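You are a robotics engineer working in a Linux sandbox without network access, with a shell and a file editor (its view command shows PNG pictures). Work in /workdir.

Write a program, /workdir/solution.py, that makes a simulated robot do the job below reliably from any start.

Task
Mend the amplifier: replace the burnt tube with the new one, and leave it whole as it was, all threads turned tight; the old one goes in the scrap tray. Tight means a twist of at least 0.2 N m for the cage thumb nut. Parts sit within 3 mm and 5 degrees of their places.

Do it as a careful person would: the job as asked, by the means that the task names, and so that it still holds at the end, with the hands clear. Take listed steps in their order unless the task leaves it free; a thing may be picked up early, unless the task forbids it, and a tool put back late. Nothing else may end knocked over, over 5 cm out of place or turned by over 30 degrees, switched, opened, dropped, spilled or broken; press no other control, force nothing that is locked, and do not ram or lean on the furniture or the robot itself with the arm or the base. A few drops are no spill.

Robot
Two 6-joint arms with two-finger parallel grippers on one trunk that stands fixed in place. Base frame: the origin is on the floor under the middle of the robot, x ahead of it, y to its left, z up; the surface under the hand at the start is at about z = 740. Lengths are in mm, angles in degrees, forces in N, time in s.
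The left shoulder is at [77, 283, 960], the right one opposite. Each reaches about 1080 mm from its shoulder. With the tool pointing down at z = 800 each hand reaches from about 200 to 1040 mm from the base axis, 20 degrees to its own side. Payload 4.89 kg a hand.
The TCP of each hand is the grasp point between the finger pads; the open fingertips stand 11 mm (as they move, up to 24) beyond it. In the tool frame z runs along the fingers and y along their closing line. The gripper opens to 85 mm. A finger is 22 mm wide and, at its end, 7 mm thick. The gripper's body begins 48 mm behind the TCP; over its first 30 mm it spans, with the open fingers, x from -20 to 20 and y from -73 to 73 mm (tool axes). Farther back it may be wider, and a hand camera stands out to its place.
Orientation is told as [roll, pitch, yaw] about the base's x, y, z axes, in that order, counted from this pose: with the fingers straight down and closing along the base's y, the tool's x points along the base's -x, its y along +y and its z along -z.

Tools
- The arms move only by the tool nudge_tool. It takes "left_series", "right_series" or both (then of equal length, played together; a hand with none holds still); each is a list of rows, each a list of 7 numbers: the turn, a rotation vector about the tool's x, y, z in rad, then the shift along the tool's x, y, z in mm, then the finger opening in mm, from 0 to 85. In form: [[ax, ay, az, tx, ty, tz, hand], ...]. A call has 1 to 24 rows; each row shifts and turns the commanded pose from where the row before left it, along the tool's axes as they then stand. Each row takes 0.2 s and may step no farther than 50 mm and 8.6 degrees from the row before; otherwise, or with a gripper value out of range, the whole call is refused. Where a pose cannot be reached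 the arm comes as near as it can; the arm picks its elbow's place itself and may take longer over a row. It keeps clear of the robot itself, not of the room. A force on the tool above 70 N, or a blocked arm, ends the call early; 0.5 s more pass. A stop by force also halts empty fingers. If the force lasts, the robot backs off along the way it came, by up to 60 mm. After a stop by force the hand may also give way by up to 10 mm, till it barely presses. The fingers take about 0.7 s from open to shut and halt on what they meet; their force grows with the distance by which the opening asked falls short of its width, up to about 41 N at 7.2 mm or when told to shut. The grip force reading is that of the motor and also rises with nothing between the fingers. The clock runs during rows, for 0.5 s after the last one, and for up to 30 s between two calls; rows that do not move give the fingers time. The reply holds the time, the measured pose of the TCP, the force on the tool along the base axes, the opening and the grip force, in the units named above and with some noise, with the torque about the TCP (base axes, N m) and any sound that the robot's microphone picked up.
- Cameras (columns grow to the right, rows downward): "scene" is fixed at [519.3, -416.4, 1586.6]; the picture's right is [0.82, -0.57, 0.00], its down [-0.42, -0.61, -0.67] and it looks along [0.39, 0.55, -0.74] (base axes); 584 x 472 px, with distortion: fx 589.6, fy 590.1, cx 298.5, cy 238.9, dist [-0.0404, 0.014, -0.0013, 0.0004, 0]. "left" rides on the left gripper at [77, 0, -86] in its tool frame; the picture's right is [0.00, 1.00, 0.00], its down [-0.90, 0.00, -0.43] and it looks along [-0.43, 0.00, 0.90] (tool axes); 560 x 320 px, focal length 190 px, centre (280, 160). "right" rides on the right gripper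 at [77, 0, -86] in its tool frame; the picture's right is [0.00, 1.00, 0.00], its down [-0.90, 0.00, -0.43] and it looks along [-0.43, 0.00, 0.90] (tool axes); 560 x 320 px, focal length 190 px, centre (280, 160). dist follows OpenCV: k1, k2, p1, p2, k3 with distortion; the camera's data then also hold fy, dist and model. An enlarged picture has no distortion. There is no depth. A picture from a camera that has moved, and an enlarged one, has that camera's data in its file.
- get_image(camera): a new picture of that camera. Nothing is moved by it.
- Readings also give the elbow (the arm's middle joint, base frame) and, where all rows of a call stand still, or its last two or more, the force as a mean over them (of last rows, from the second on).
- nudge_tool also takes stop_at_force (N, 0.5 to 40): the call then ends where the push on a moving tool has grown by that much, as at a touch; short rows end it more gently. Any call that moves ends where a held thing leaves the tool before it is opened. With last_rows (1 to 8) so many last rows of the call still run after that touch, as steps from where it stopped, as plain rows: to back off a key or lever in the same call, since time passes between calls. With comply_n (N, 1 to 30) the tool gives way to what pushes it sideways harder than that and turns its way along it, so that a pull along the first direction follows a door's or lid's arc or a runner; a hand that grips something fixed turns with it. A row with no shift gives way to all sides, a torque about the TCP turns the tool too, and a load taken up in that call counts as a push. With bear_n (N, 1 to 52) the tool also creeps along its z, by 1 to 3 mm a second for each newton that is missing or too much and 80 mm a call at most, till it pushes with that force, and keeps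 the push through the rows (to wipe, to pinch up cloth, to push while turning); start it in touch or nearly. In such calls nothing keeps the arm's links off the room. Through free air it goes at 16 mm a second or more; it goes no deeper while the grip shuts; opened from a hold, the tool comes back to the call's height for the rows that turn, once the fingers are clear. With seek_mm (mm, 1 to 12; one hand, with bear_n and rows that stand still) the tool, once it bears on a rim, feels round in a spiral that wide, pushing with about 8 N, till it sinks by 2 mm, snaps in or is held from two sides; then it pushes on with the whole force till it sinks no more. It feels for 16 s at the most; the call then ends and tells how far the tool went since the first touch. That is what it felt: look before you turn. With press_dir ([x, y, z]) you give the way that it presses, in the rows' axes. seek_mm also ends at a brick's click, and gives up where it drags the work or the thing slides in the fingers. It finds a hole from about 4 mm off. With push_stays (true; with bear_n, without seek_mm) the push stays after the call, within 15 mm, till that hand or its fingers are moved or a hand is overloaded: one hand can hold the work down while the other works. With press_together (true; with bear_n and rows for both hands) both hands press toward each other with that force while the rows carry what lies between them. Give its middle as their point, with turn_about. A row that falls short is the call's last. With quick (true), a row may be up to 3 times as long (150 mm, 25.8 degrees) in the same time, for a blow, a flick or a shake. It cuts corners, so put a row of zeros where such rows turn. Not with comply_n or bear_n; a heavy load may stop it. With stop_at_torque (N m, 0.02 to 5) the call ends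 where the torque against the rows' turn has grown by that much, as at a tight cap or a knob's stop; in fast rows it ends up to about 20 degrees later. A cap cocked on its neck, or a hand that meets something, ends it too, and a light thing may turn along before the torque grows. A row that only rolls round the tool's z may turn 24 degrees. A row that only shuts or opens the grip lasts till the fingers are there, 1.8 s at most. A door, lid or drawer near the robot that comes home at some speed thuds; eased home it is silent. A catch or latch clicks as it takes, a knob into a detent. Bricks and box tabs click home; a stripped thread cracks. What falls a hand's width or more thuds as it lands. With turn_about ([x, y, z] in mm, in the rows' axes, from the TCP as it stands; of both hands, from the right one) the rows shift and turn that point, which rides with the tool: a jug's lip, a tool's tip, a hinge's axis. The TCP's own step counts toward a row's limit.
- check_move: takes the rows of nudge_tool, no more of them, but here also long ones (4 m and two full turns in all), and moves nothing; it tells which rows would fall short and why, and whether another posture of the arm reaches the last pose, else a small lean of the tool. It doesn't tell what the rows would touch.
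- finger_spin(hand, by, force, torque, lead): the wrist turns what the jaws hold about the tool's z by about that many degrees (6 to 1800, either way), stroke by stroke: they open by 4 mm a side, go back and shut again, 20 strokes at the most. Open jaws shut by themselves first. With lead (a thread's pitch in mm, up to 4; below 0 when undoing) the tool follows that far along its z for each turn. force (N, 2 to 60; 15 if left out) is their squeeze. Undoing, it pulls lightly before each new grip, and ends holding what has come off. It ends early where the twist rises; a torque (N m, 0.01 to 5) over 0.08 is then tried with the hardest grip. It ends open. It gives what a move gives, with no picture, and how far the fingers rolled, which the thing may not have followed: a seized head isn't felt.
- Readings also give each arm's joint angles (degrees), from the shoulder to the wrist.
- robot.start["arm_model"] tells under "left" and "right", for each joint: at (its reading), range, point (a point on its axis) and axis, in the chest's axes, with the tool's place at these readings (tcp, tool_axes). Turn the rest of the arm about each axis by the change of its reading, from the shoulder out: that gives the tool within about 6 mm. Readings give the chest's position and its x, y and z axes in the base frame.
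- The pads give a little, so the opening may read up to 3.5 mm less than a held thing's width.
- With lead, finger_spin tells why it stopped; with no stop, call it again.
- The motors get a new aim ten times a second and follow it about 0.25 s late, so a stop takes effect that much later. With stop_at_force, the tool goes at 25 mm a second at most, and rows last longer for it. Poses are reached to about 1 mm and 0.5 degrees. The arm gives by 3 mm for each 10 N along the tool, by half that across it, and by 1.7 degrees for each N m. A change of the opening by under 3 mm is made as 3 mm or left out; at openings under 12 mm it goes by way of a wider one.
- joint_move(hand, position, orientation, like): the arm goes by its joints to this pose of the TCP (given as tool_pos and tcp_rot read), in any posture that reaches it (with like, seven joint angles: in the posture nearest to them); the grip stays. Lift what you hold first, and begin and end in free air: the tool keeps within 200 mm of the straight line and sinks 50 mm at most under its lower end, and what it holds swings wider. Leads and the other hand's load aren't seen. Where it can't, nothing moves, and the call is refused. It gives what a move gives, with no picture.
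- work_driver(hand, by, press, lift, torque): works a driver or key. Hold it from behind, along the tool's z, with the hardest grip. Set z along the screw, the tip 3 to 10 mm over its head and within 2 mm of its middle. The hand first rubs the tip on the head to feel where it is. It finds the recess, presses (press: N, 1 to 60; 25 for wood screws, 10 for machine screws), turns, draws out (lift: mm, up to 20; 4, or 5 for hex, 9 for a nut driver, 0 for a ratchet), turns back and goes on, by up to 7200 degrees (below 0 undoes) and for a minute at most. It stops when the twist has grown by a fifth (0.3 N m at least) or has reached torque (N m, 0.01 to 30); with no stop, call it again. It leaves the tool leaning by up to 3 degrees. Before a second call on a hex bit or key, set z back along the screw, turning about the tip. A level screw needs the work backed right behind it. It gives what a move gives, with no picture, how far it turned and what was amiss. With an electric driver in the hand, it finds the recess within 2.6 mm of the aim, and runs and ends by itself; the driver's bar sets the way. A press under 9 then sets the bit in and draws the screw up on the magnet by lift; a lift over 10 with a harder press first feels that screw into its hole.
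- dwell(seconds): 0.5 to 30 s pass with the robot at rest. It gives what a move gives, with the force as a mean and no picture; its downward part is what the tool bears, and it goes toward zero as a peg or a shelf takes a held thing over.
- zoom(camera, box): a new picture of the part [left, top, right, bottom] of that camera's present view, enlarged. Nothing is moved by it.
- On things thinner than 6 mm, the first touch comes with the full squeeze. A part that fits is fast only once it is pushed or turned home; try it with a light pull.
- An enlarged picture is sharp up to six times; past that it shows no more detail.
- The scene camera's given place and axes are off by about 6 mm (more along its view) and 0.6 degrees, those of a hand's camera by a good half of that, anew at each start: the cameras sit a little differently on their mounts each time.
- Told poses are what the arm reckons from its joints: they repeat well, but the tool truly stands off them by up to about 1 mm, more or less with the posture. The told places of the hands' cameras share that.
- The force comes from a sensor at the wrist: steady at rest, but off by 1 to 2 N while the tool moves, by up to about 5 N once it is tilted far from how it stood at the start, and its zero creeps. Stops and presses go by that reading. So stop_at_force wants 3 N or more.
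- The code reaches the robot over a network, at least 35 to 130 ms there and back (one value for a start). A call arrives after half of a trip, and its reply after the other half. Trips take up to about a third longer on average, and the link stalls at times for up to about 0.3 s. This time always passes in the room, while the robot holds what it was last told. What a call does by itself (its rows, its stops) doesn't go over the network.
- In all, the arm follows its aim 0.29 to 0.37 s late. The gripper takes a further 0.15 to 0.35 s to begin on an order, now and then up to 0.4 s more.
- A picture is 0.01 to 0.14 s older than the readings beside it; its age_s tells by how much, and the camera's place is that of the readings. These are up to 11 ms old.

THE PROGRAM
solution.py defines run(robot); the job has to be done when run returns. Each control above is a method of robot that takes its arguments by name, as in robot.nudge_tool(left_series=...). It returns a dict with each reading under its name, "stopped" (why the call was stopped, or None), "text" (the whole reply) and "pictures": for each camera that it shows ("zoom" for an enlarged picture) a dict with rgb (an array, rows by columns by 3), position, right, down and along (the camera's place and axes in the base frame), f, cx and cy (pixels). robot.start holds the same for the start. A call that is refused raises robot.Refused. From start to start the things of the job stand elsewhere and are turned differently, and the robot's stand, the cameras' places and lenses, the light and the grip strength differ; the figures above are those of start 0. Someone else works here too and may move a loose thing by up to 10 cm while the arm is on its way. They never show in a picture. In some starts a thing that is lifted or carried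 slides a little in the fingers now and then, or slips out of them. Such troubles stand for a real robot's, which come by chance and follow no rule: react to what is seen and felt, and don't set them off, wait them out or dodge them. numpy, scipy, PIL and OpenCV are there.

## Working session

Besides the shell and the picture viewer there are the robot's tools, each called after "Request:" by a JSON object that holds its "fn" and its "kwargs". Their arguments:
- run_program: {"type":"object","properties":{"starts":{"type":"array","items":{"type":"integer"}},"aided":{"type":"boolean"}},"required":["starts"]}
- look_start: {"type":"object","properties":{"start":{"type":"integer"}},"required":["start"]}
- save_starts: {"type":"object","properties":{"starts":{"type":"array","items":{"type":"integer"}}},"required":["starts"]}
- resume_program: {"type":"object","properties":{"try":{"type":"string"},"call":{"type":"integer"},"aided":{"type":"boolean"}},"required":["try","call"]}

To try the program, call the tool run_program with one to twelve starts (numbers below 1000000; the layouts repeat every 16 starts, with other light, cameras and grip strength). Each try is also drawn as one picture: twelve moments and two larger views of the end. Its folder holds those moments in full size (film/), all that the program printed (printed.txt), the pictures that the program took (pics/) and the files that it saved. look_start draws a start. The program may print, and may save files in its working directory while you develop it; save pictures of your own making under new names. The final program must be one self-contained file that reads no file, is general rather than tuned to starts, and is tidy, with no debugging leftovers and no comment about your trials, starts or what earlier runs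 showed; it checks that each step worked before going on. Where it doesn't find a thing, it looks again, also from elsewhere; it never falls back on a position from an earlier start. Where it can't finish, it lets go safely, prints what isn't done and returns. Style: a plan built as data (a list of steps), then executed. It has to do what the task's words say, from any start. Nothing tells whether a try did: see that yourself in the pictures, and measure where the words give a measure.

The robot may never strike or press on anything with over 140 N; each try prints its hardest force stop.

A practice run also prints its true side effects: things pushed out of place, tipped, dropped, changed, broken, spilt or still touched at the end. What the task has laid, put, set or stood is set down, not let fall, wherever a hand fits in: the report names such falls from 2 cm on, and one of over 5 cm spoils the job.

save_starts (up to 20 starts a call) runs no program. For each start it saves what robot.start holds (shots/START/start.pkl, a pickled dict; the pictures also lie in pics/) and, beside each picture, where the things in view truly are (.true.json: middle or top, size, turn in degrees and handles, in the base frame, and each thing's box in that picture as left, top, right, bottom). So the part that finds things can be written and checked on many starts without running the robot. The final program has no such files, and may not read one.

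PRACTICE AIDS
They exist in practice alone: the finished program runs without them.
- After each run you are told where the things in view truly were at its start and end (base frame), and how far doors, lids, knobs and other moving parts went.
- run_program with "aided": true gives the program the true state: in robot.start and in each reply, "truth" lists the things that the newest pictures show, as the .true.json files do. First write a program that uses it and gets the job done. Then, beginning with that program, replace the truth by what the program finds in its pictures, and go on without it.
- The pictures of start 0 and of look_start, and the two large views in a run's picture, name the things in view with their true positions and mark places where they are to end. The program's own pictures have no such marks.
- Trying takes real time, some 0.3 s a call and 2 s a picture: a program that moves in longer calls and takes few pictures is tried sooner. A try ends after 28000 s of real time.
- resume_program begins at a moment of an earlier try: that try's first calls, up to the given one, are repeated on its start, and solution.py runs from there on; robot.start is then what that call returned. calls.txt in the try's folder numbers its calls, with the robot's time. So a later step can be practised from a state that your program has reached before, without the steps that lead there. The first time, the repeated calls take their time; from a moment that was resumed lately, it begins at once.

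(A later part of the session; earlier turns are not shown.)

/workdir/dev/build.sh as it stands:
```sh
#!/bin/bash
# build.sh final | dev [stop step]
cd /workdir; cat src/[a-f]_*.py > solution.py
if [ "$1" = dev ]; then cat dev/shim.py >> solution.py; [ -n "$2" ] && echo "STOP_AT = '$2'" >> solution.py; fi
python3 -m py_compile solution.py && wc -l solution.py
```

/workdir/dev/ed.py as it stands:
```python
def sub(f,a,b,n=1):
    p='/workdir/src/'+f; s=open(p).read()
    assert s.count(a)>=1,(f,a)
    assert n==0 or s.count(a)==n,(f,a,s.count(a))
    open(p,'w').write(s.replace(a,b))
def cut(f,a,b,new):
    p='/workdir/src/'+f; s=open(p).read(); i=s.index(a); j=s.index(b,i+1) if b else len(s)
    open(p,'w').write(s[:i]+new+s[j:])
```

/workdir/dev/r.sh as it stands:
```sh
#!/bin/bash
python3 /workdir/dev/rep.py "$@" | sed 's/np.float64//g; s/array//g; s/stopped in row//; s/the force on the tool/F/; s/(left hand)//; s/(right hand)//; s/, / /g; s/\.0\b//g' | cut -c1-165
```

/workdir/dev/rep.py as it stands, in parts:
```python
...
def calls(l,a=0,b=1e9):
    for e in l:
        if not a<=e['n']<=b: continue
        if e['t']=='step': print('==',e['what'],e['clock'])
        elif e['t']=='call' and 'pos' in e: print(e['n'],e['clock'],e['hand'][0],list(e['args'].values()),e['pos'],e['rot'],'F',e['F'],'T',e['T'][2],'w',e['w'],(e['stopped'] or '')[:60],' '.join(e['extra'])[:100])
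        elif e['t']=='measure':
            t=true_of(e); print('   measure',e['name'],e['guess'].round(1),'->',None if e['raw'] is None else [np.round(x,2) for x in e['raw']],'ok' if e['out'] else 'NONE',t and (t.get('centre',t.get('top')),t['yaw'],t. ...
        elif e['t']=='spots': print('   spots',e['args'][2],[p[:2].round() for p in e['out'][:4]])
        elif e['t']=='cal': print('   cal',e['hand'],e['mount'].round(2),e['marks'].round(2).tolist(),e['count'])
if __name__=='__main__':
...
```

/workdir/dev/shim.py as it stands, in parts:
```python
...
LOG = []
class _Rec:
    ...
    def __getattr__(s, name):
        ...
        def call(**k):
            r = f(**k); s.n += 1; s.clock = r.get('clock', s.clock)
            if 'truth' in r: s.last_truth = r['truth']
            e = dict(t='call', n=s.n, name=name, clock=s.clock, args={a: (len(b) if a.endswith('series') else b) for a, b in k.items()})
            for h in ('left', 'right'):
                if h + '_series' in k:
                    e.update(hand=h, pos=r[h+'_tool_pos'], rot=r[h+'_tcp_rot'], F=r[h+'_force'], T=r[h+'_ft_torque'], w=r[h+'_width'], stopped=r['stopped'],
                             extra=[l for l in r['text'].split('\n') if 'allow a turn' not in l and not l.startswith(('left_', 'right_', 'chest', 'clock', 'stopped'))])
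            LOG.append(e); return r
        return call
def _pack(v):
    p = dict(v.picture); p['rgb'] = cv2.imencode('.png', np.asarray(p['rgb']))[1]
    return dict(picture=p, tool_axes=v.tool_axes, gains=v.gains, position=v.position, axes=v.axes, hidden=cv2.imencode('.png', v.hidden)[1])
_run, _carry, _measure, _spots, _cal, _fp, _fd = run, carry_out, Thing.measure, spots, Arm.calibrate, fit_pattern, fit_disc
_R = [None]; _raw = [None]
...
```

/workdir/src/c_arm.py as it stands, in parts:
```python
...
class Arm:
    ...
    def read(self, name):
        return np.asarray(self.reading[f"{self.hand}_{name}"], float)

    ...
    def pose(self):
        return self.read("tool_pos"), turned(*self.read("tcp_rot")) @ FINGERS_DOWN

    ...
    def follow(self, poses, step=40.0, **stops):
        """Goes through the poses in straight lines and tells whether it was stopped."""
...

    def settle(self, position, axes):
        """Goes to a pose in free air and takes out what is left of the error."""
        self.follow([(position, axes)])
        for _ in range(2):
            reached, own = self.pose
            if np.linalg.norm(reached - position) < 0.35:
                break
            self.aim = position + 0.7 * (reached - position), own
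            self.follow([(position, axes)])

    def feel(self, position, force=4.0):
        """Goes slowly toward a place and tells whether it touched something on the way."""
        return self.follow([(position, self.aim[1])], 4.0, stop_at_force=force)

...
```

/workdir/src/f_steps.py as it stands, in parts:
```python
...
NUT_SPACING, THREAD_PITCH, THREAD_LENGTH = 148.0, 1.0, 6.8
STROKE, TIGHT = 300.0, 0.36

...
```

```bash
cd /workdir; for s in 4 5 7; do dev/r.sh 015 $s | awk '/== tighten the left/,/== withdraw/' | grep -v measure | awk '/\[[0-9]+ 0.12\]/{f=1} f' | cut -c1-130 | tail -42 | head -40; echo; done | head -130
```

```text
344 807.6 l [2] [872 65.7 920.1] [-0.1 -0.5 138] F [-0.2 0 -0.8] T -0.01 w 25.5  
345 808.8 l [2] [871.5 65 921.1] [-0.2 0.1 138] F [-0.7 0.1 -0.8] T 0 w 25.5  
346 810 l [2] [870.8 65.4 920.8] [0.3 0.1 138] F [-0.3 0 -1.1] T -0.01 w 25.5  
347 812 l [6 4] [870.9 65.6 904.4] [0.3 0.1 138] F [-0.5 0.2 -0.4] T 0 w 25.5  6 : F changed  
348 813.4 l [1] [870.9 65.6 904.4] [0.3 0.1 138] F [-0.5 -0.1 -0.5] T 0 w 36.4  
349 814.5 l [2] [870.6 65.3 905.5] [-0.2 0.1 138] F [-0.4 -0.3 -0.3] T 0 w 36.4  
350 815.7 l [2] [869.9 66.2 904.4] [-0.2 0 138] F [-0.3 -0.1 -0.6] T 0.01 w 36.4  
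351 816.9 l [2] [869.9 66.3 904.5] [0.3 0.1 138] F [-0.3 0 -0.6] T 0.01 w 36.4  
352 818.2 l [1] [870.1 66.4 904.5] [0.2 0.1 138] F [0.4 0.6 -0.6] T 0.01 w 25.5  
353 821.6 l [13 0.12] [870.1 65.6 903.8] [-0.1 -0.2 -161.6] F [-2.1 0.4 -0.3] T 0.02 w 25.5  
354 827 l [16] [870.3 66.1 904.6] [0.1 -0.2 138.4] F [0.4 1 0] T -0.01 w 25.5  
355 830.4 l [13 0.12] [870.5 65.8 903.6] [-0.1 -0.2 -161.7] F [-1 0.4 -0.5] T 0.02 w 25.5  
356 835.7 l [16] [870.4 66 903.4] [0.3 0 138.5] F [-0.1 1.2 -0.6] T 0 w 24.1  
357 839.1 l [13 0.12] [870.2 65.9 902.6] [-0.1 -0.2 -161.8] F [0.8 -0.6 -0.5] T 0.03 w 24.1  
358 844.7 l [16] [870.1 66.3 902.1] [0.2 0.1 138.5] F [0.3 0.9 -0.1] T 0.01 w 25.5  
359 848.2 l [13 0.12] [870 66 901.5] [0.2 -0.2 -161.7] F [-1.6 0.9 -0.6] T 0.01 w 25.5  
360 853.8 l [16] [870.5 66.1 901.6] [0.4 -0.1 138.3] F [-0.7 -0.5 -0.4] T 0 w 25.5  
361 857.2 l [13 0.12] [870.7 65.9 900.7] [-0.1 -0.4 -161.7] F [-1.6 0.2 -0.3] T 0.01 w 25.5  
362 862.3 l [16] [870.4 66.1 900.7] [0.4 0.1 138.5] F [-0.1 0.6 0] T 0 w 24.1  
363 865.7 l [13 0.12] [870.4 65.8 899.8] [-0.1 -0.2 -161.8] F [0.7 -1 -0.9] T 0.02 w 24.1  
364 871.1 l [16] [870.3 66.2 900.1] [0.2 0.1 138.5] F [-0.4 -0.1 -0.7] T 0.02 w 25.5  
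365 877.5 l [24 0.12] [870.7 65.7 899.6] [0 0.1 -51.1] F [-1.5 -0.1 -2.7] T -0.01 w 25.5  
366 881.1 l [14 0.12] [870.3 65.8 899.3] [-0.1 -0.3 -161.7] F [0.2 -0.3 -3.9] T 0.03 w 25.5  
367 887.4 l [16] [870.5 66.2 900.7] [0.3 0 138.5] F [1.1 2 1.1] T -0.01 w 25.5  
368 889.9 l [24 0.12] [870 65 900.5] [0.1 0.2 75.6] F [1.5 -1.5 -0.5] T -0.05 w 25.2  10 : the torque grew by the amount 
369 890.9 l [1] [870 65.1 900.5] [0.1 0.3 75.3] F [-1.7 -2 -0.3] T 0.03 w 25.2  
370 891.9 l [1] [870.1 65.4 900.5] [0.2 0.4 74.2] F [-1.9 -2.2 -0.4] T 0.01 w 25.2  
371 892.9 l [1] [870.4 65.8 900.6] [0.2 0.4 73.1] F [-2.7 -2.4 -0.2] T -0.02 w 24.8  
372 893.8 l [1] [870.4 66 900.6] [0.2 0.4 72.1] F [-0.5 0 -1] T -0.01 w 24.8  
373 894.8 l [1] [870.4 66.1 900.6] [0.2 0.4 71.2] F [0.2 -0.3 -0.6] T 0.03 w 24.1  
374 895.8 l [1] [870.4 66.1 900.6] [0.2 0.4 70.3] F [0.4 -0.2 -0.7] T 0.04 w 24.1  
375 896.7 l [1] [870.4 66.1 900.6] [0.2 0.4 69.3] F [-0.9 0.1 -0.1] T 0.01 w 24.1  
376 897.7 l [1] [870.4 66.1 900.6] [0.2 0.5 68.4] F [-0.9 0.3 -0.3] T 0.05 w 24.1  
377 898.7 l [1] [870.4 66.1 900.6] [0.2 0.4 67.4] F [-0.1 -0.2 -0.7] T 0.04 w 24.1  
378 899.7 l [1] [870.4 66 900.6] [0.2 0.5 66.5] F [0.4 -0.2 -0.8] T 0.05 w 24.1  
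379 903.2 l [7] [870.3 65.9 899.4] [0.2 0.1 138.6] F [0.2 -0.4 -0.2] T 0.05 w 25.5  
380 904.5 l [24 0.12] [870.3 65.9 899.3] [0.2 0.1 129] F [-0.4 -0.6 -0.9] T -0.11 w 25.2  3 : the torque grew by the amount  
381 905.5 l [1] [870.3 65.9 899.3] [0.2 0.1 128.9] F [0.4 -0.4 -0.8] T 0.37 w 25.2  
382 906.9 l [1] [870.3 65.8 899.3] [0.2 0.1 128.4] F [-0.6 -0.6 -0.9] T -0.01 w 38.4  
383 908.1 l [2] [870.5 65.8 909.7] [0.2 0.1 128.4] F [-0.6 -0.2 -0.8] T 0 w 38.4  

303 681.8 l [2] [870.1 66.5 922.6] [-0.2 0 138.4] F [0.4 0 0.6] T 0 w 25.7  
304 682.9 l [2] [870.1 66.5 922.5] [-0.2 0 137.9] F [0.6 -0.3 0.4] T 0.01 w 25.7  
305 684.9 l [6 4] [869.3 66.4 905.6] [-0.3 0 137.9] F [0.5 0.1 2.2] T 0 w 25.7  6 : F changed  
306 686.2 l [1] [869.4 66.5 905.7] [0.2 0.1 137.9] F [0.8 -0.3 1] T 0.01 w 36.4  
307 687.4 l [2] [870.1 67.3 905.9] [0.2 0.1 137.9] F [1 -0.3 0.7] T 0 w 36.4  
308 688.5 l [2] [870 67.2 905.8] [0.2 0 137.9] F [0.7 0 0.9] T 0 w 36.4  
309 689.6 l [2] [869.2 66.4 906.4] [-0.3 0 137.9] F [1.3 -0.3 0.9] T 0 w 36.4  
310 691.1 l [1] [869.2 66.4 906.6] [-0.3 0 137.9] F [1.5 0.4 1.3] T 0 w 25.7  
311 696.5 l [13 0.12] [869.4 66.3 906] [-0.1 -0.1 -161.7] F [-0.2 0.4 1.3] T -0.01 w 25.7  
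312 702.6 l [16] [870 65.9 906.7] [-0.3 -0.3 138] F [0.5 0 3.2] T 0 w 25.7  
313 706.3 l [13 0.12] [870.1 66.8 905.8] [0 0.2 -162.1] F [3.7 1.1 4.2] T 0.01 w 25.7  
314 712 l [16] [869.9 66.5 904.6] [-0.1 -0.3 138.1] F [1.1 0.1 0.7] T 0.01 w 24  
315 716.2 l [13 0.12] [869.6 66.6 903.8] [0.1 -0.1 -161.9] F [0.1 0.8 -0.7] T -0.02 w 24  
316 721.5 l [16] [870 66.3 905.4] [0 -0.3 138.2] F [2.6 1.3 1.8] T 0.01 w 25.7  
317 726.1 l [13 0.12] [870 66.4 904.7] [0.1 0.1 -161.8] F [0.9 0.6 1.2] T -0.03 w 25.7  
318 731.2 l [16] [869.5 66.7 903.4] [-0.1 -0.1 137.9] F [0.9 0.6 1.3] T -0.01 w 25.7  
319 735.5 l [13 0.12] [869.4 66.5 902.4] [0 -0.1 -162] F [-0.9 0.8 1.7] T 0 w 25.7  
320 740.8 l [16] [869.6 66.4 902.5] [-0.1 0.1 138] F [1.1 0 1.2] T 0 w 24  
321 745.3 l [13 0.12] [869.7 66.4 901.7] [-0.1 -0.2 -161.7] F [0.4 -0.1 -0.9] T -0.03 w 24  
322 751.5 l [16] [869.5 66.5 902.5] [-0.3 -0.3 138] F [0.8 0.5 3.7] T 0.01 w 25.7  
323 757 l [24 0.12] [869.8 66.3 902] [0 -0.1 -51.2] F [0.8 0.1 1.6] T 0.02 w 25.7  
324 760.5 l [14 0.12] [869.5 66.4 901.7] [0 -0.1 -161.6] F [0.8 0.2 1.2] T 0.02 w 25.7  
325 765.9 l [16] [869.4 66.5 900.6] [-0.1 0 138.2] F [1.8 0.8 2] T 0.01 w 25.7  
326 768.8 l [24 0.12] [869.4 66.4 900.5] [0 0 64.5] F [1.1 0.4 1.5] T -0.14 w 24  10 : the torque grew by the amount 
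327 769.8 l [1] [869.4 66.4 900.5] [0 0 64.4] F [0.1 0.5 2] T 0.14 w 24  
328 770.7 l [1] [869.4 66.4 900.5] [0 0 63.4] F [-0.2 -0.1 1.8] T 0.17 w 24  
329 771.7 l [1] [869.4 66.4 900.5] [0 0 62.3] F [0.7 -0.6 1] T 0.18 w 24  
330 772.6 l [1] [869.4 66.4 900.5] [0 0 61.4] F [0.3 -0.5 1.5] T 0.19 w 24  
331 773.5 l [1] [869.4 66.4 900.5] [0 0 60.5] F [-0.1 0.1 1.5] T 0.19 w 24  
332 774.5 l [1] [869.4 66.4 900.5] [0 0 59.3] F [0.6 0.2 0.9] T 0.22 w 24  
333 775.4 l [1] [869.4 66.4 900.4] [0 0 58.5] F [0.5 0.2 1.3] T 0.27 w 24  
334 776.3 l [1] [869.4 66.4 900.4] [0 0 57.3] F [0.8 0.1 1.1] T 0.27 w 24  
335 777.2 l [1] [869.4 66.4 900.4] [0 0 56.7] F [0.5 -0.1 0.8] T 0.24 w 24  
336 778.1 l [1] [869.4 66.4 900.4] [0 0 55.6] F [1.5 -0.7 1.2] T 0.29 w 24  
337 781.6 l [7] [869.6 66.4 899.9] [0 -0.1 138.7] F [1.5 1 1.4] T 0.05 w 24.8  
338 782.5 l [24 0.12] [869.7 66.4 899.9] [0 -0.1 138.8] F [1.4 -0.1 1.2] T 0.09 w 24.5  2 : the torque grew by the amount  
339 783.4 l [1] [869.7 66.4 899.9] [0 -0.1 138.5] F [0.1 -0.5 2.2] T 0.33 w 24.5  
340 784.3 l [1] [869.7 66.4 899.9] [0 -0.1 137.3] F [1.1 -0.3 1.2] T 0.42 w 24.5  
341 785.8 l [1] [869.7 66.4 899.9] [0 -0.1 136.7] F [0.8 -0.3 1.1] T 0 w 38.4  
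342 787 l [2] [869.3 66.7 911.2] [0 0 136.7] F [0.9 0.1 0.8] T -0.01 w 38.4  

354 732.1 l [2] [843.5 428.1 813.2] [0 -0.2 -17.9] F [0.3 0.3 -0.2] T -0.02 w 40  
355 733.2 l [2] [844.2 429 812.3] [0.1 0.3 -17.9] F [-0.7 0.5 -0.5] T -0.03 w 40  
356 734.4 l [2] [844.9 428.6 812.5] [0 -0.2 -18.4] F [-0.6 0.4 -0.1] T -0.03 w 40  
357 736.9 l [9 5] [845.3 428.5 776.9] [0 -0.1 -18.4] F [-0.4 0.4 0.8] T 0 w 40  
358 738.4 l [1] [845.2 428.4 776.9] [0 -0.1 -18.4] F [-0.3 0 0.8] T 0 w 24  
359 739.6 l [2] [845 428.4 791] [0 -0.2 -18.4] F [-0.5 0.7 -0.8] T -0.02 w 24  
360 745.1 l [24] [868 65.2 922.3] [-0.1 0.3 137.9] F [-0.3 0.2 -0.4] T -0.01 w 24  
361 746.3 l [2] [868.1 65.4 922.5] [-0.1 0.3 137.9] F [-0.3 0.1 -0.4] T -0.01 w 24  
362 747.4 l [2] [869 64.9 921.8] [0 -0.2 137.9] F [0.2 0.8 -0.8] T -0.02 w 24  
363 748.6 l [2] [869.7 64.4 922] [0 -0.2 137.9] F [0 0.5 -0.4] T -0.02 w 24  
364 750.5 l [6 4] [868.7 64.9 904.7] [0 -0.2 137.9] F [0 0.2 0] T -0.01 w 24  6 : F changed  
365 751.9 l [1] [869.5 64.5 904.9] [0 -0.2 137.9] F [-0.3 0.4 -0.1] T -0.02 w 36  
366 753 l [2] [870.2 64.1 906] [-0.1 0.3 138.4] F [-0.5 0.2 -0.3] T -0.02 w 36  
367 754.1 l [2] [869.5 64.4 905] [0.5 -0.1 137.9] F [-0.3 0.5 0.1] T -0.01 w 36  
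368 755.3 l [2] [870.1 65.1 905.9] [0 -0.2 137.9] F [-0.5 0.7 -0.4] T -0.02 w 36  
369 756.6 l [1] [869.3 64.6 905.4] [0 0.2 137.9] F [-2.1 -0.9 -0.2] T -0.02 w 24  
370 760 l [13 0.12] [869.3 65.3 904.8] [0 0.3 -162.2] F [-4.7 1 0.3] T -0.02 w 24  
371 765.5 l [16] [868.9 64.6 905.3] [-0.2 -0.2 137.8] F [-2.1 -2 0.2] T -0.02 w 25.6  
372 768.9 l [13 0.12] [869.2 65.4 904.3] [0.1 0.3 -162] F [-4.4 1.7 0.5] T 0.02 w 25.6  
373 774.6 l [16] [869.2 64.7 904.1] [-0.1 -0.1 137.9] F [-1.3 -1.3 0.1] T 0 w 25.6  
374 778 l [13 0.12] [869.3 65.3 903.1] [-0.1 0.2 -162.1] F [-4.1 1.3 -0.1] T -0.01 w 25.6  
375 783.8 l [16] [869.2 64.4 903.2] [-0.2 -0.1 137.8] F [-1.9 -1.4 0.4] T -0.02 w 24  
376 787.1 l [13 0.12] [869.7 65.3 902.5] [0 0.1 -162.2] F [-4.4 1.5 -0.4] T 0 w 24  
377 792.9 l [16] [868.9 64.8 902.5] [0 0.1 138] F [-1.5 -1.7 -0.1] T -0.01 w 25.6  
378 796.2 l [13 0.12] [869.4 65.3 901.7] [0.1 0 -161.7] F [-4.3 0.3 0.1] T 0 w 25.6  
379 801.8 l [16] [869.4 64.6 901.1] [-0.2 -0.1 137.9] F [-1 -1.6 0.1] T -0.01 w 25.6  
380 805.1 l [13 0.12] [869.5 65.3 900.2] [0.1 0.2 -162.1] F [-5.2 1.2 0.4] T 0.01 w 25.6  
381 810.9 l [16] [869.6 64.5 900.8] [-0.1 0.2 138.1] F [-1.8 -1.5 0.3] T -0.03 w 24  
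382 817.6 l [24 0.12] [868.6 65.5 900.5] [0 0.3 -51.5] F [-2.6 1.1 0.6] T -0.01 w 24  
383 822 l [14 0.12] [869.6 65.4 900.2] [0.1 0.3 -161.9] F [-0.5 -0.2 0.2] T -0.03 w 24  
384 827.4 l [16] [869.6 64.6 901.1] [-0.2 0 138.2] F [-2.1 -1.5 0.2] T -0.01 w 25.6  
385 829.9 l [24 0.12] [869.1 65.1 900.9] [-0.1 0 74.6] F [0 1.1 0.2] T -0.06 w 25.2  10 : the torque grew by the amount 
386 830.9 l [1] [869.1 65 900.9] [-0.1 0 74.7] F [1 -0.1 -0.1] T 0.26 w 25.2  
387 831.9 l [1] [869.1 65 900.9] [-0.1 0 73.6] F [-1.2 0.6 0.8] T 0.3 w 25.2  
388 833.8 l [1] [869.1 65 900.8] [-0.1 0 72.4] F [-1.1 0.5 3] T 0.22 w 25.2  
389 834.7 l [1] [869.1 65 900.5] [-0.1 0 71.9] F [1.1 -0.2 1.5] T 0.33 w 25.2  
390 835.6 l [1] [869.1 65 900.5] [-0.1 0 70.9] F [1.3 -0.4 1.6] T 0.32 w 25.2  
391 836.6 l [1] [869.1 65 900.5] [-0.1 -0.1 69.8] F [2.2 -0.3 1.6] T 0.37 w 25.2  
392 838.7 l [1] [869.1 65 900.5] [-0.1 -0.1 69.8] F [0.2 0.3 0] T -0.03 w 38  
393 839.9 l [2] [869 64.8 909.3] [-0.1 -0.1 69.3] F [0.1 0.2 -0.4] T -0.04 w 38  
```

```bash
cd /workdir; python3 - <<'E'
import sys; sys.path.insert(0,'dev')
from ed import *
cut('c_arm.py','    def settle(self','    def feel(self','''    def settle(self, position, axes):
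        """Goes to a pose in free air and takes out an error that is left."""
        if np.linalg.norm(self.aim[0] - position) > 0.01:
            self.follow([(position, axes)])
        error = self.pose[0] - position
        if np.linalg.norm(error[:2]) > 1.2:
            self.aim = position + 0.6 * error, axes
            self.follow([(position, axes)])

''')
sub('f_steps.py','STROKE, TIGHT = 300.0, 0.36','STROKE, TIGHT = 300.0, 0.3')
s=open('dev/shim.py').read()
s=s.replace("""            LOG.append(e); return r
""","""            LOG.append(e)
            if 'left the tool' in (r.get('stopped') or '') and 'truth' in r:
                s._r.dwell(seconds=1.0); t = s._r.get_image(camera='scene')['truth']; s.n += 2
                LOG.append(dict(t='slip', n=s.n, truth=t))
            return r
""")
open('dev/shim.py','w').write(s)
s=open('dev/rep.py').read()
s=s.replace("        elif e['t']=='cal':","        elif e['t']=='slip': print('   SLIP'); [print('      ',t['name'],t.get('centre',t.get('top')),t['yaw'],t.get('tilt')) for t in e['truth']]\n        elif e['t']=='cal':")
open('dev/rep.py','w').write(s)
E
dev/build.sh dev
```

```text
1193 solution.py
```

Request:
{"fn": "run_program", "kwargs": {"starts": [1,2,3,6,8,9,10,11,12,13,14,15], "aided": true}}

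```text
start 1: the program ran to its end; ended at 912 s after 425 calls; force stops 0; side effects: none; picture: runs/016_start1/film.png
truly, at the start (base frame, mm): black tube cage middle [870.0, 140.0, 836.0], turned -90.0 degrees; new tube middle [877.0, -113.0, 762.0], turned 26.0 degrees; red screening can middle [870.0, 140.0, 833.0], turned -90.0 degrees; cage thumb nut middle [870.0, 214.0, 879.0], turned -90.0 degrees; cage thumb nut middle [870.0, 66.0, 879.0], turned -90.0 degrees; amp scrap top [960.0, -150.0, 755.0], turned -90.0 degrees
truly, at the end (base frame, mm): black tube cage middle [870.0, 141.0, 836.0], turned -90.0 degrees; red screening can middle [869.0, 140.0, 833.0], turned -90.0 degrees; cage thumb nut middle [870.0, 214.0, 879.0], turned -175.0 degrees; cage thumb nut middle [869.0, 66.0, 879.0], turned 153.0 degrees; burnt tube middle [959.0, -151.0, 766.0], turned 0.0 degrees; amp scrap top [961.0, -150.0, 755.0], turned -90.0 degrees
tighten the right nut: the right nut is not down on the cage
tighten the right nut: the right nut is not to be seen
tighten the right nut: the fingers missed the right nut
tighten the right nut: the fingers missed the right nut
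Not done: tighten the right nut; withdraw the hands

start 2: the program ran to its end; ended at 677 s after 333 calls; force stops 0; side effects: none; picture: runs/016_start2/film.png
truly, at the start (base frame, mm): black tube cage middle [870.0, 140.0, 836.0], turned -90.0 degrees; new tube middle [861.0, -121.0, 762.0], turned 38.0 degrees; red screening can middle [870.0, 140.0, 833.0], turned -90.0 degrees; cage thumb nut middle [870.0, 214.0, 879.0], turned -90.0 degrees; cage thumb nut middle [870.0, 66.0, 879.0], turned -90.0 degrees; amp scrap top [960.0, -150.0, 755.0], turned -90.0 degrees; amplifier chassis middle [895.0, 140.0, 818.0], turned -90.0 degrees; amplifier repair board middle [940.0, 140.0, 751.0], turned -90.0 degrees
truly, at the end (base frame, mm): black tube cage middle [693.0, 307.0, 766.0], turned -93.0 degrees; red screening can middle [867.0, 140.0, 833.0], turned -90.0 degrees; cage thumb nut middle [845.0, 340.0, 757.0], turned 98.0 degrees; cage thumb nut middle [845.0, 429.0, 757.0], turned 99.0 degrees; burnt tube middle [956.0, -152.0, 766.0], turned 180.0 degrees; amp scrap top [960.0, -150.0, 755.0], turned -90.0 degrees
take off the cage: the cage has slipped from the fingers
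put on the cage: the cage is not to be seen
put on the cage: the cage is not to be seen
put on the cage: the cage is not to be seen
put on the cage: the cage is not to be seen
Not done: put on the cage; tighten the left nut; tighten the right nut; withdraw the hands

start 3: the program ran to its end; ended at 721 s after 301 calls; force stops 0; side effects: none; picture: runs/016_start3/film.png
truly, at the start (base frame, mm): black tube cage middle [870.0, 190.0, 836.0], turned -90.0 degrees; new tube middle [829.0, 29.0, 762.0], turned -16.0 degrees; red screening can middle [870.0, 190.0, 833.0], turned -90.0 degrees; cage thumb nut middle [870.0, 264.0, 879.0], turned -90.0 degrees; cage thumb nut middle [870.0, 116.0, 879.0], turned -90.0 degrees; amp scrap top [960.0, -100.0, 755.0], turned -90.0 degrees; scrap tray middle [960.0, -100.0, 765.0], turned -90.0 degrees
truly, at the end (base frame, mm): black tube cage middle [869.0, 189.0, 836.0], turned -90.0 degrees; red screening can middle [870.0, 190.0, 833.0], turned -90.0 degrees; cage thumb nut middle [870.0, 264.0, 879.0], turned -151.0 degrees; cage thumb nut middle [870.0, 116.0, 879.0], turned -118.0 degrees; burnt tube middle [959.0, -100.0, 766.0], turned 0.0 degrees; amp scrap top [960.0, -100.0, 755.0], turned -90.0 degrees; amplifier chassis middle [895.0, 190.0, 818.0], turned -90.0 degrees
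The amplifier is mended.

start 6: the program ran to its end; ended at 691 s after 274 calls; force stops 0; side effects: none; picture: runs/016_start6/film.png
truly, at the start (base frame, mm): black tube cage middle [870.0, 140.0, 836.0], turned -90.0 degrees; new tube middle [835.0, -17.0, 762.0], turned -33.0 degrees; red screening can middle [870.0, 140.0, 833.0], turned -90.0 degrees; cage thumb nut middle [870.0, 214.0, 879.0], turned -90.0 degrees; cage thumb nut middle [870.0, 66.0, 879.0], turned -90.0 degrees; amp scrap top [960.0, -150.0, 755.0], turned -90.0 degrees
truly, at the end (base frame, mm): black tube cage middle [871.0, 139.0, 836.0], turned -90.0 degrees; new tube middle [870.0, 140.0, 829.0], turned 162.0 degrees; red screening can middle [870.0, 140.0, 833.0], turned -90.0 degrees; cage thumb nut middle [870.0, 214.0, 879.0], turned -110.0 degrees; cage thumb nut middle [870.0, 66.0, 879.0], turned -119.0 degrees; burnt tube middle [960.0, -150.0, 766.0], turned 179.0 degrees; amp scrap top [960.0, -150.0, 755.0], turned -90.0 degrees
The amplifier is mended.

start 8: the program ran to its end; ended at 729 s after 284 calls; force stops 0; side effects: none; picture: runs/016_start8/film.png
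truly, at the start (base frame, mm): black tube cage middle [870.0, 140.0, 836.0], turned -90.0 degrees; new tube middle [887.0, -112.0, 762.0], turned -55.0 degrees; red screening can middle [870.0, 140.0, 833.0], turned -90.0 degrees; cage thumb nut middle [870.0, 214.0, 879.0], turned -90.0 degrees; cage thumb nut middle [870.0, 66.0, 879.0], turned -90.0 degrees; amp scrap top [960.0, -150.0, 755.0], turned -90.0 degrees
truly, at the end (base frame, mm): black tube cage middle [870.0, 139.0, 836.0], turned -90.0 degrees; new tube middle [871.0, 140.0, 829.0], turned -165.0 degrees; red screening can middle [871.0, 140.0, 833.0], turned -90.0 degrees; cage thumb nut middle [871.0, 214.0, 879.0], turned -106.0 degrees; cage thumb nut middle [870.0, 66.0, 879.0], turned -166.0 degrees; burnt tube middle [959.0, -151.0, 766.0], turned -180.0 degrees; amp scrap top [960.0, -150.0, 755.0], turned -90.0 degrees
The amplifier is mended.

start 9: the program ran to its end; ended at 724 s after 286 calls; force stops 0; side effects: none; picture: runs/016_start9/film.png
truly, at the start (base frame, mm): black tube cage middle [870.0, 140.0, 836.0], turned -90.0 degrees; new tube middle [849.0, -121.0, 762.0], turned -64.0 degrees; red screening can middle [870.0, 140.0, 833.0], turned -90.0 degrees; cage thumb nut middle [870.0, 214.0, 879.0], turned -90.0 degrees; cage thumb nut middle [870.0, 66.0, 879.0], turned -90.0 degrees; amp scrap top [932.0, -85.0, 755.0], turned -84.0 degrees; amplifier chassis middle [895.0, 140.0, 818.0], turned -90.0 degrees; scrap tray middle [932.0, -85.0, 765.0], turned -84.0 degrees
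truly, at the end (base frame, mm): black tube cage middle [869.0, 139.0, 836.0], turned -90.0 degrees; new tube middle [869.0, 140.0, 829.0], turned 156.0 degrees; red screening can middle [869.0, 140.0, 833.0], turned -90.0 degrees; cage thumb nut middle [869.0, 214.0, 879.0], turned -155.0 degrees; cage thumb nut middle [869.0, 66.0, 879.0], turned 166.0 degrees; burnt tube middle [930.0, -87.0, 766.0], turned 6.0 degrees; amp scrap top [932.0, -85.0, 755.0], turned -84.0 degrees
The amplifier is mended.

start 10: the program ran to its end; ended at 735 s after 314 calls; force stops 0; side effects: none; picture: runs/016_start10/film.png
truly, at the start (base frame, mm): black tube cage middle [870.0, 140.0, 836.0], turned -90.0 degrees; new tube middle [819.0, -34.0, 762.0], turned -10.0 degrees; red screening can middle [870.0, 140.0, 833.0], turned -90.0 degrees; cage thumb nut middle [870.0, 214.0, 879.0], turned -90.0 degrees; cage thumb nut middle [870.0, 66.0, 879.0], turned -90.0 degrees; amp scrap top [960.0, -150.0, 755.0], turned -90.0 degrees
truly, at the end (base frame, mm): black tube cage middle [871.0, 140.0, 836.0], turned -90.0 degrees; new tube middle [870.0, 140.0, 829.0], turned -165.0 degrees; red screening can middle [870.0, 140.0, 833.0], turned -90.0 degrees; cage thumb nut middle [870.0, 214.0, 879.0], turned -99.0 degrees; cage thumb nut middle [870.0, 66.0, 879.0], turned -172.0 degrees; burnt tube middle [959.0, -151.0, 766.0], turned -1.0 degrees; amp scrap top [960.0, -150.0, 755.0], turned -90.0 degrees
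The amplifier is mended.

start 11: the program ran to its end; ended at 737 s after 301 calls; force stops 0; side effects: none; picture: runs/016_start11/film.png
truly, at the start (base frame, mm): black tube cage middle [870.0, 140.0, 836.0], turned -90.0 degrees; new tube middle [883.0, -85.0, 762.0], turned 109.0 degrees; red screening can middle [870.0, 140.0, 833.0], turned -90.0 degrees; cage thumb nut middle [870.0, 214.0, 879.0], turned -90.0 degrees; cage thumb nut middle [870.0, 66.0, 879.0], turned -90.0 degrees; amp scrap top [960.0, -150.0, 755.0], turned -90.0 degrees; amplifier chassis middle [895.0, 140.0, 818.0], turned -90.0 degrees
truly, at the end (base frame, mm): black tube cage middle [869.0, 139.0, 836.0], turned -90.0 degrees; new tube middle [870.0, 140.0, 829.0], turned 163.0 degrees; red screening can middle [870.0, 140.0, 833.0], turned -90.0 degrees; cage thumb nut middle [870.0, 214.0, 879.0], turned -102.0 degrees; cage thumb nut middle [870.0, 66.0, 879.0], turned -177.0 degrees; burnt tube middle [955.0, -150.0, 765.0], turned 0.0 degrees; amp scrap top [960.0, -150.0, 755.0], turned -90.0 degrees
The amplifier is mended.

start 12: the program ran to its end; ended at 1122 s after 613 calls; force stops 0; side effects: none; picture: runs/016_start12/film.png
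truly, at the start (base frame, mm): black tube cage middle [870.0, 140.0, 836.0], turned -90.0 degrees; new tube middle [744.0, -60.0, 751.0], turned -11.0 degrees; red screening can middle [870.0, 140.0, 833.0], turned -90.0 degrees; cage thumb nut middle [870.0, 214.0, 879.0], turned -90.0 degrees; cage thumb nut middle [870.0, 66.0, 879.0], turned -90.0 degrees; amp scrap top [933.0, -105.0, 755.0], turned 82.0 degrees
truly, at the end (base frame, mm): black tube cage middle [868.0, 140.0, 836.0], turned -91.0 degrees; red screening can middle [868.0, 140.0, 833.0], turned -91.0 degrees; cage thumb nut middle [868.0, 214.0, 879.0], turned -109.0 degrees; cage thumb nut middle [846.0, 429.0, 757.0], turned 42.0 degrees; burnt tube middle [930.0, -107.0, 765.0], turned 172.0 degrees; amp scrap top [934.0, -106.0, 755.0], turned 82.0 degrees
fetch the new tube: the fingers missed the new tube
put on the screening can: the can does not snap in
tighten the left nut: the left nut is not down on the cage
tighten the left nut: the left nut is not to be seen
tighten the left nut: the left nut is not to be seen
tighten the left nut: the left nut is not to be seen
Not done: tighten the left nut; tighten the right nut; withdraw the hands

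start 13: the program ran to its end; ended at 735 s after 296 calls; force stops 0; side effects: none; picture: runs/016_start13/film.png
truly, at the start (base frame, mm): black tube cage middle [870.0, 140.0, 836.0], turned -90.0 degrees; new tube middle [775.0, 32.0, 751.0], turned -97.0 degrees; red screening can middle [870.0, 140.0, 833.0], turned -90.0 degrees; cage thumb nut middle [870.0, 214.0, 879.0], turned -90.0 degrees; cage thumb nut middle [870.0, 66.0, 879.0], turned -90.0 degrees; amp scrap top [960.0, -150.0, 755.0], turned -90.0 degrees
truly, at the end (base frame, mm): black tube cage middle [870.0, 139.0, 836.0], turned -90.0 degrees; new tube middle [870.0, 140.0, 829.0], turned -172.0 degrees; red screening can middle [870.0, 140.0, 833.0], turned -90.0 degrees; cage thumb nut middle [870.0, 214.0, 879.0], turned -156.0 degrees; cage thumb nut middle [870.0, 66.0, 879.0], turned -120.0 degrees; burnt tube middle [962.0, -150.0, 766.0], turned 180.0 degrees; amp scrap top [960.0, -150.0, 755.0], turned -90.0 degrees
lay the burnt tube in the scrap tray: the fingers missed the burnt tube
The amplifier is mended.

start 14: the program ran to its end; ended at 389 s after 160 calls; force stops 0; side effects: none; picture: runs/016_start14/film.png
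truly, at the start (base frame, mm): black tube cage middle [870.0, 240.0, 836.0], turned -90.0 degrees; new tube middle [862.0, 73.0, 761.0], turned 61.0 degrees; red screening can middle [870.0, 240.0, 833.0], turned -90.0 degrees; cage thumb nut middle [870.0, 314.0, 879.0], turned -90.0 degrees; cage thumb nut middle [870.0, 166.0, 879.0], turned -90.0 degrees; amp scrap top [960.0, -50.0, 755.0], turned -90.0 degrees
truly, at the end (base frame, mm): black tube cage middle [711.0, 471.0, 776.0], turned -91.0 degrees; new tube middle [861.0, 73.0, 761.0], turned 61.0 degrees; red screening can middle [921.0, 486.0, 782.0], turned -90.0 degrees; cage thumb nut middle [845.0, 440.0, 757.0], turned 22.0 degrees; cage thumb nut middle [846.0, 529.0, 757.0], turned 99.0 degrees; burnt tube middle [957.0, -50.0, 765.0], turned 2.0 degrees; amp scrap top [960.0, -50.0, 755.0], turned -90.0 degrees; amplifier chassis middle [893.0, 240.0, 818.0], turned -90.0 degrees
fetch the new tube: the right hand finds no room to get there
fetch the new tube: the right hand finds no room to get there
fetch the new tube: the right hand finds no room to get there
fetch the new tube: the right hand finds no room to get there
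Not done: fetch the new tube; plug in the new tube; put on the screening can; put on the cage; tighten the left nut; tighten the right nut; withdraw the hands

start 15: the program ran to its end; ended at 716 s after 282 calls; force stops 0; side effects: none; picture: runs/016_start15/film.png
truly, at the start (base frame, mm): black tube cage middle [870.0, 140.0, 836.0], turned -90.0 degrees; new tube middle [815.0, -21.0, 762.0], turned 16.0 degrees; red screening can middle [870.0, 140.0, 833.0], turned -90.0 degrees; cage thumb nut middle [870.0, 214.0, 879.0], turned -90.0 degrees; cage thumb nut middle [870.0, 66.0, 879.0], turned -90.0 degrees; amp scrap top [960.0, -150.0, 755.0], turned -90.0 degrees
truly, at the end (base frame, mm): black tube cage middle [871.0, 138.0, 836.0], turned -90.0 degrees; new tube middle [870.0, 139.0, 829.0], turned 157.0 degrees; red screening can middle [870.0, 139.0, 833.0], turned -90.0 degrees; cage thumb nut middle [870.0, 213.0, 879.0], turned -101.0 degrees; cage thumb nut middle [871.0, 65.0, 879.0], turned -120.0 degrees; burnt tube middle [961.0, -152.0, 765.0], turned -1.0 degrees; amp scrap top [960.0, -151.0, 755.0], turned -90.0 degrees
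The amplifier is mended.
```

```bash
cd /workdir; for s in 1 2 3 6 8 9 10 11 12 13 14 15; do echo "-- $s"; dev/r.sh 016 $s | grep -B2 -A9 "left the tool" | cut -c1-140; done
```

```text
-- 1
-- 2
109 273.7 l [5 15] [869.9 139 885.9] [0 0 89.8] F [0.3 0.5 -2.9] T -0.03 w 52  
110 275.4 l [5] [869.5 139.1 969.8] [0 0 89.8] F [-0.4 -0.1 -2.3] T -0.02 w 52  
111 278.5 l [16] [729.5 341.3 838.4] [-0.3 -0.2 89.9] F [-0.1 -0.1 -0.1] T -0.01 w 31.6  13 : the held thing left the tool; 
   SLIP
       black tube cage [693 307 766] -93 90
       new tube [862 -121 762] 38 90
       red screening can [870 140 833] -90 0
       cage thumb nut [845 340 757] 98 0
       cage thumb nut [845 429 757] 99 0
       amp scrap [960 -150 755] -90 None
       amplifier chassis [895 140 818] -90 0
       amplifier repair board [940 140 751] -90 0
-- 3
-- 6
-- 8
-- 9
-- 10
-- 11
-- 12
-- 13
-- 14
-- 15
```

```bash
cd /workdir; dev/r.sh 016 1 | awk '/== tighten the right/,/== withdraw/' | cut -c1-150 | sed -n '1,75p'
```

```text
== tighten the right nut 665.2
302 669 l [15] [841.4 506.4 817.4] [-0.1 -0.1 90.5] F [-0.1 -1.1 -0.2] T 0.01 w 85.2  
   measure right nut [844.3 430.2 763.6] -> [([844.73 429.33 763.6 ]) (12.4)] ok ([845 429 757] -3 0)
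304 673.1 l [17] [842.6 428.7 813.6] [-0.1 -0.1 -17.2] F [0.1 0.2 0.1] T 0.01 w 39.6  
305 674.2 l [2] [843.8 429.3 812.6] [-0.1 -0.1 -17.1] F [-0.1 0.4 -0.2] T 0 w 39.6  
306 676.6 l [9 5] [844.1 429.3 776.1] [-0.1 -0.1 -17.1] F [0.1 -0.2 0.1] T 0.01 w 39.6  
307 677.9 l [1] [844 429.1 777.3] [-0.1 -0.1 -17.1] F [0.1 -0.1 0.5] T 0.01 w 25.2  
308 679 l [2] [844 429.2 789.6] [-0.1 -0.1 -17.1] F [-0.2 -0.3 -0.1] T -0.01 w 25.2  
309 684.4 l [24] [873.5 66.1 920.3] [0.1 0.2 138.4] F [-0.3 -0.4 -1.2] T 0.01 w 25.2  
310 685.5 l [2] [871.3 66 921.5] [0.1 0.2 138.4] F [0.8 -0.4 -0.7] T -0.01 w 25.2  
311 687 l [6 4] [871.1 66.2 912.1] [0.1 0.2 138.4] F [-0.1 -0.1 1.3] T -0.01 w 24  5 : F changed  
312 688 l [2] [871.3 66.2 914.2] [0.1 0.2 138.4] F [0.3 -0.5 -0.3] T -0.01 w 24  
313 689.1 l [2] [870.6 65 914.2] [-0.4 0 138.4] F [0.2 -0.5 -1] T -0.01 w 24  
314 690.3 l [4 4] [870.8 65 912] [-0.4 0 138.4] F [-0.5 -0.4 0.7] T 0.01 w 24  3 : F changed  
315 691.4 l [2] [870.5 65.2 914.5] [-0.4 0 138.4] F [-0.4 -0.5 -1.4] T -0.01 w 24  
316 692.4 l [2] [869.2 65.9 914.4] [0.3 -0.3 137.9] F [0.2 -0.8 -0.6] T 0.01 w 24  
317 693.9 l [4 4] [868.9 66.2 905.3] [0.2 -0.3 137.9] F [0.2 -0.3 0.5] T 0.01 w 24  4 : F changed  
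318 695.1 l [1] [868.9 66.1 905.3] [0.2 -0.3 137.9] F [0.8 -0.4 0.1] T 0 w 36  
319 696.2 l [2] [869.5 66.6 905.6] [0.1 0.2 137.9] F [0.6 -0.5 -0.7] T 0 w 36  
320 697.7 l [1] [869 66.2 905.9] [0.2 0.2 137.9] F [-1.7 -2.1 0] T 0 w 24  
321 701.3 l [13 0.12] [869.3 67.1 904.7] [0 0 -162.1] F [-2.7 0.2 -0.7] T -0.02 w 24  
322 706.6 l [16] [869.2 66 904.9] [0.3 0.1 138.1] F [-1.4 -1.9 0.5] T 0.01 w 25.6  
323 709.8 l [13 0.12] [869.3 67.1 903.9] [-0.1 0.2 -162.1] F [-2 2.8 0.2] T 0.01 w 25.6  
324 715.1 l [16] [869.2 65.9 904.8] [0.1 0.2 137.9] F [-1.6 -1.7 0.9] T 0 w 25.6  
325 718.7 l [13 0.12] [867.2 66.1 904] [-0.1 -0.4 -162.2] F [-8.4 0.2 1.3] T 0.03 w 24  
326 724.2 l [16] [869.5 65.6 903.3] [0.1 -0.1 138] F [-1.5 -2.5 -0.2] T 0 w 25.6  
327 727.8 l [13 0.12] [869.5 66.8 902.3] [-0.1 -0.1 -162.3] F [-2.8 0.7 0.7] T 0.03 w 25.2  
328 733 l [16] [869.3 65.7 902.7] [0 0.1 138] F [-0.7 -2 0.2] T 0 w 26  
329 736.6 l [13 0.12] [869.7 67 901.8] [-0.1 0.1 -162.3] F [-1.2 2.1 -0.1] T 0.03 w 26  
330 741.5 l [16] [869.4 65.9 901.5] [0.1 0 137.8] F [-1.3 -2.5 0.2] T -0.01 w 24  
331 745.1 l [13 0.12] [869.9 67.1 900.9] [-0.1 0 -162.3] F [1 1.3 -0.8] T 0.03 w 24  
332 750.3 l [16] [869.4 65.8 901.3] [0.1 0.3 138.1] F [-1.6 -2.8 0] T 0.01 w 25.6  
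333 755.8 l [24 0.12] [867.9 67.5 900.9] [-0.1 0.2 -51.2] F [-5.1 1.3 0.7] T 0.02 w 25.6  
334 759.3 l [14 0.12] [869.6 66.9 900.7] [-0.1 0 -161.7] F [-2.6 3.1 -0.1] T 0.02 w 25.6  
335 764.7 l [16] [869.5 65.8 900.4] [0.1 0.3 138.3] F [-0.6 -2.3 -0.6] T 0.01 w 25.6  
336 767.5 l [24 0.12] [868.8 66.7 900.5] [0.2 0 61.9] F [1 2.2 -0.2] T -0.01 w 24  12 : the torque grew by the amount 
337 768.4 l [1] [868.8 66.7 900.5] [0.1 0.3 61.1] F [0.5 2.2 -0.9] T 0.02 w 24  
338 769.2 l [1] [868.8 66.7 900.5] [0.1 0.2 60.3] F [0.1 2.2 -0.9] T 0.01 w 24  
339 770.1 l [1] [868.8 66.7 900.5] [0.1 0.2 59.3] F [0.8 1.8 -0.7] T 0.01 w 24  
340 770.9 l [1] [868.8 66.7 900.5] [0.2 0.2 58.4] F [1.4 2 -0.1] T 0.01 w 24  
341 771.8 l [1] [868.8 66.6 900.5] [0.2 0.1 57.3] F [1.5 2 -0.4] T 0.04 w 24  
342 772.6 l [1] [868.8 66.7 900.5] [0.2 0.3 56.2] F [2 1.8 0] T 0.04 w 24  
343 773.5 l [1] [868.9 66.6 900.5] [0.3 0.3 55.4] F [1.7 2 0.4] T 0.03 w 24  
344 774.4 l [1] [868.8 66.6 900.5] [0.1 0.1 54.3] F [2 1.4 0.4] T 0.03 w 24  
345 775.2 l [1] [868.8 66.6 900.5] [0 0.2 53.1] F [2.7 1.9 -0.5] T 0.06 w 24  
346 776.1 l [1] [868.7 66.6 900.5] [0.1 0.1 52.3] F [1.8 2.4 -0.4] T 0.04 w 24  
347 779.5 l [7] [869 66.3 899.3] [0 0.1 138.3] F [2.5 2 -0.1] T 0.08 w 24.4  
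348 780.4 l [24 0.12] [869.1 66.2 899.3] [0 0.2 136.2] F [0.9 1 0.2] T -0.15 w 24  2 : the torque grew by the amount  
349 781.2 l [1] [869.1 66.2 899.3] [0 0.1 135.5] F [0 0.7 0] T 0.17 w 24  
350 782.1 l [1] [869.1 66.2 899.3] [0.1 0.2 134.6] F [-1.2 0 0.7] T 0.18 w 24  
351 783 l [1] [869.1 66.2 899.3] [0.1 0.1 133.8] F [-1.1 -0.2 0.8] T 0.19 w 24  
352 783.8 l [1] [869.1 66.2 899.3] [0 0.2 132.5] F [0.7 -0.3 -0.9] T 0.2 w 24  
353 784.7 l [1] [869.1 66.2 899.3] [0 0.2 131.9] F [1.6 -0.2 -0.5] T 0.24 w 24  
354 785.5 l [1] [869 66.2 899.3] [0 0.1 130.6] F [0.9 -0.4 -0.4] T 0.24 w 24  
355 786.4 l [1] [869 66.2 899.3] [0 0.2 129.8] F [1.9 0.7 -0.4] T 0.31 w 24  
356 787.6 l [1] [869 66.2 899.3] [0 0.2 129.2] F [0.8 0.4 -0.4] T 0 w 38  
357 788.8 l [2] [869 66.1 910.9] [0 0.2 129.2] F [0.9 -0.3 0] T -0.02 w 38  
358 790.8 l [4] [866.5 69.2 931.5] [0.2 -0.2 129.2] F [0.3 0.5 -0.8] T -0.01 w 84.8  
   measure right nut [869.6  66.2 885.6] -> [([868.02  67.17 885.6 ]) (12.35)] ok ([869 66 879] 153 0)
360 793.2 l [8] [869 143.1 940] [0.1 0.2 90.3] F [0.4 -0.5 0] T 0 w 84.8  
   measure right nut [869.6  66.2 885.6] -> [([868.36  66.94 885.6 ]) (12.55)] ok ([869 66 879] 153 0)
362 794.8 l [4] [868.3 143.4 907.5] [0.1 0.2 90.3] F [0 -0.2 0.1] T 0 w 84.8  
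   measure right nut [868.4  66.9 812.6] -> None NONE ([869 66 879] 153 0)
364 796 l [2] [868 143.3 910.6] [0.1 0.2 90.3] F [0.4 0 -0.6] T -0.01 w 84.8  
365 799.6 l [15] [876.9 65.8 933] [0 0 0.1] F [0.1 -0.1 -0.4] T -0.02 w 84.8  
   spots brass [([772. 296.]) ([780.  -1.]) ([778.  50.]) ([ 748. -163.])]
367 804.1 l [18] [771.1 371.7 807.2] [0 0.1 90.1] F [0.6 -0.2 -0.3] T -0.02 w 84.8  
   measure right nut [772.1 295.7 752.6] -> None NONE ([870 214 879] -175 0)
369 808.3 l [17] [740.7 64.7 807.2] [-0.1 0 120.1] F [-0.4 -0.6 -0.7] T 0 w 84.8  
   measure right nut [779.6  -1.3 752.6] -> None NONE ([869 66 879] 153 0)
371 809.5 l [2] [740.5 64.5 817.2] [0 0 120.1] F [0.5 -0.6 -1.1] T -0.01 w 84.8  
372 811.1 l [5] [739 115.9 807] [0 0 120.1] F [0.4 -0.3 -0.2] T 0 w 84.8  
   measure right nut [778.1  49.7 752.6] -> None NONE ([869 66 879] 153 0)
374 814.3 l [12] [762.9 72 933.1] [-0.1 -0.2 60.4] F [0.4 -0.3 -0.5] T -0.02 w 84.8  
   spots brass [([773. -82.]) ([772. 239.]) ([775. -13.]) ([646. -10.])]
```

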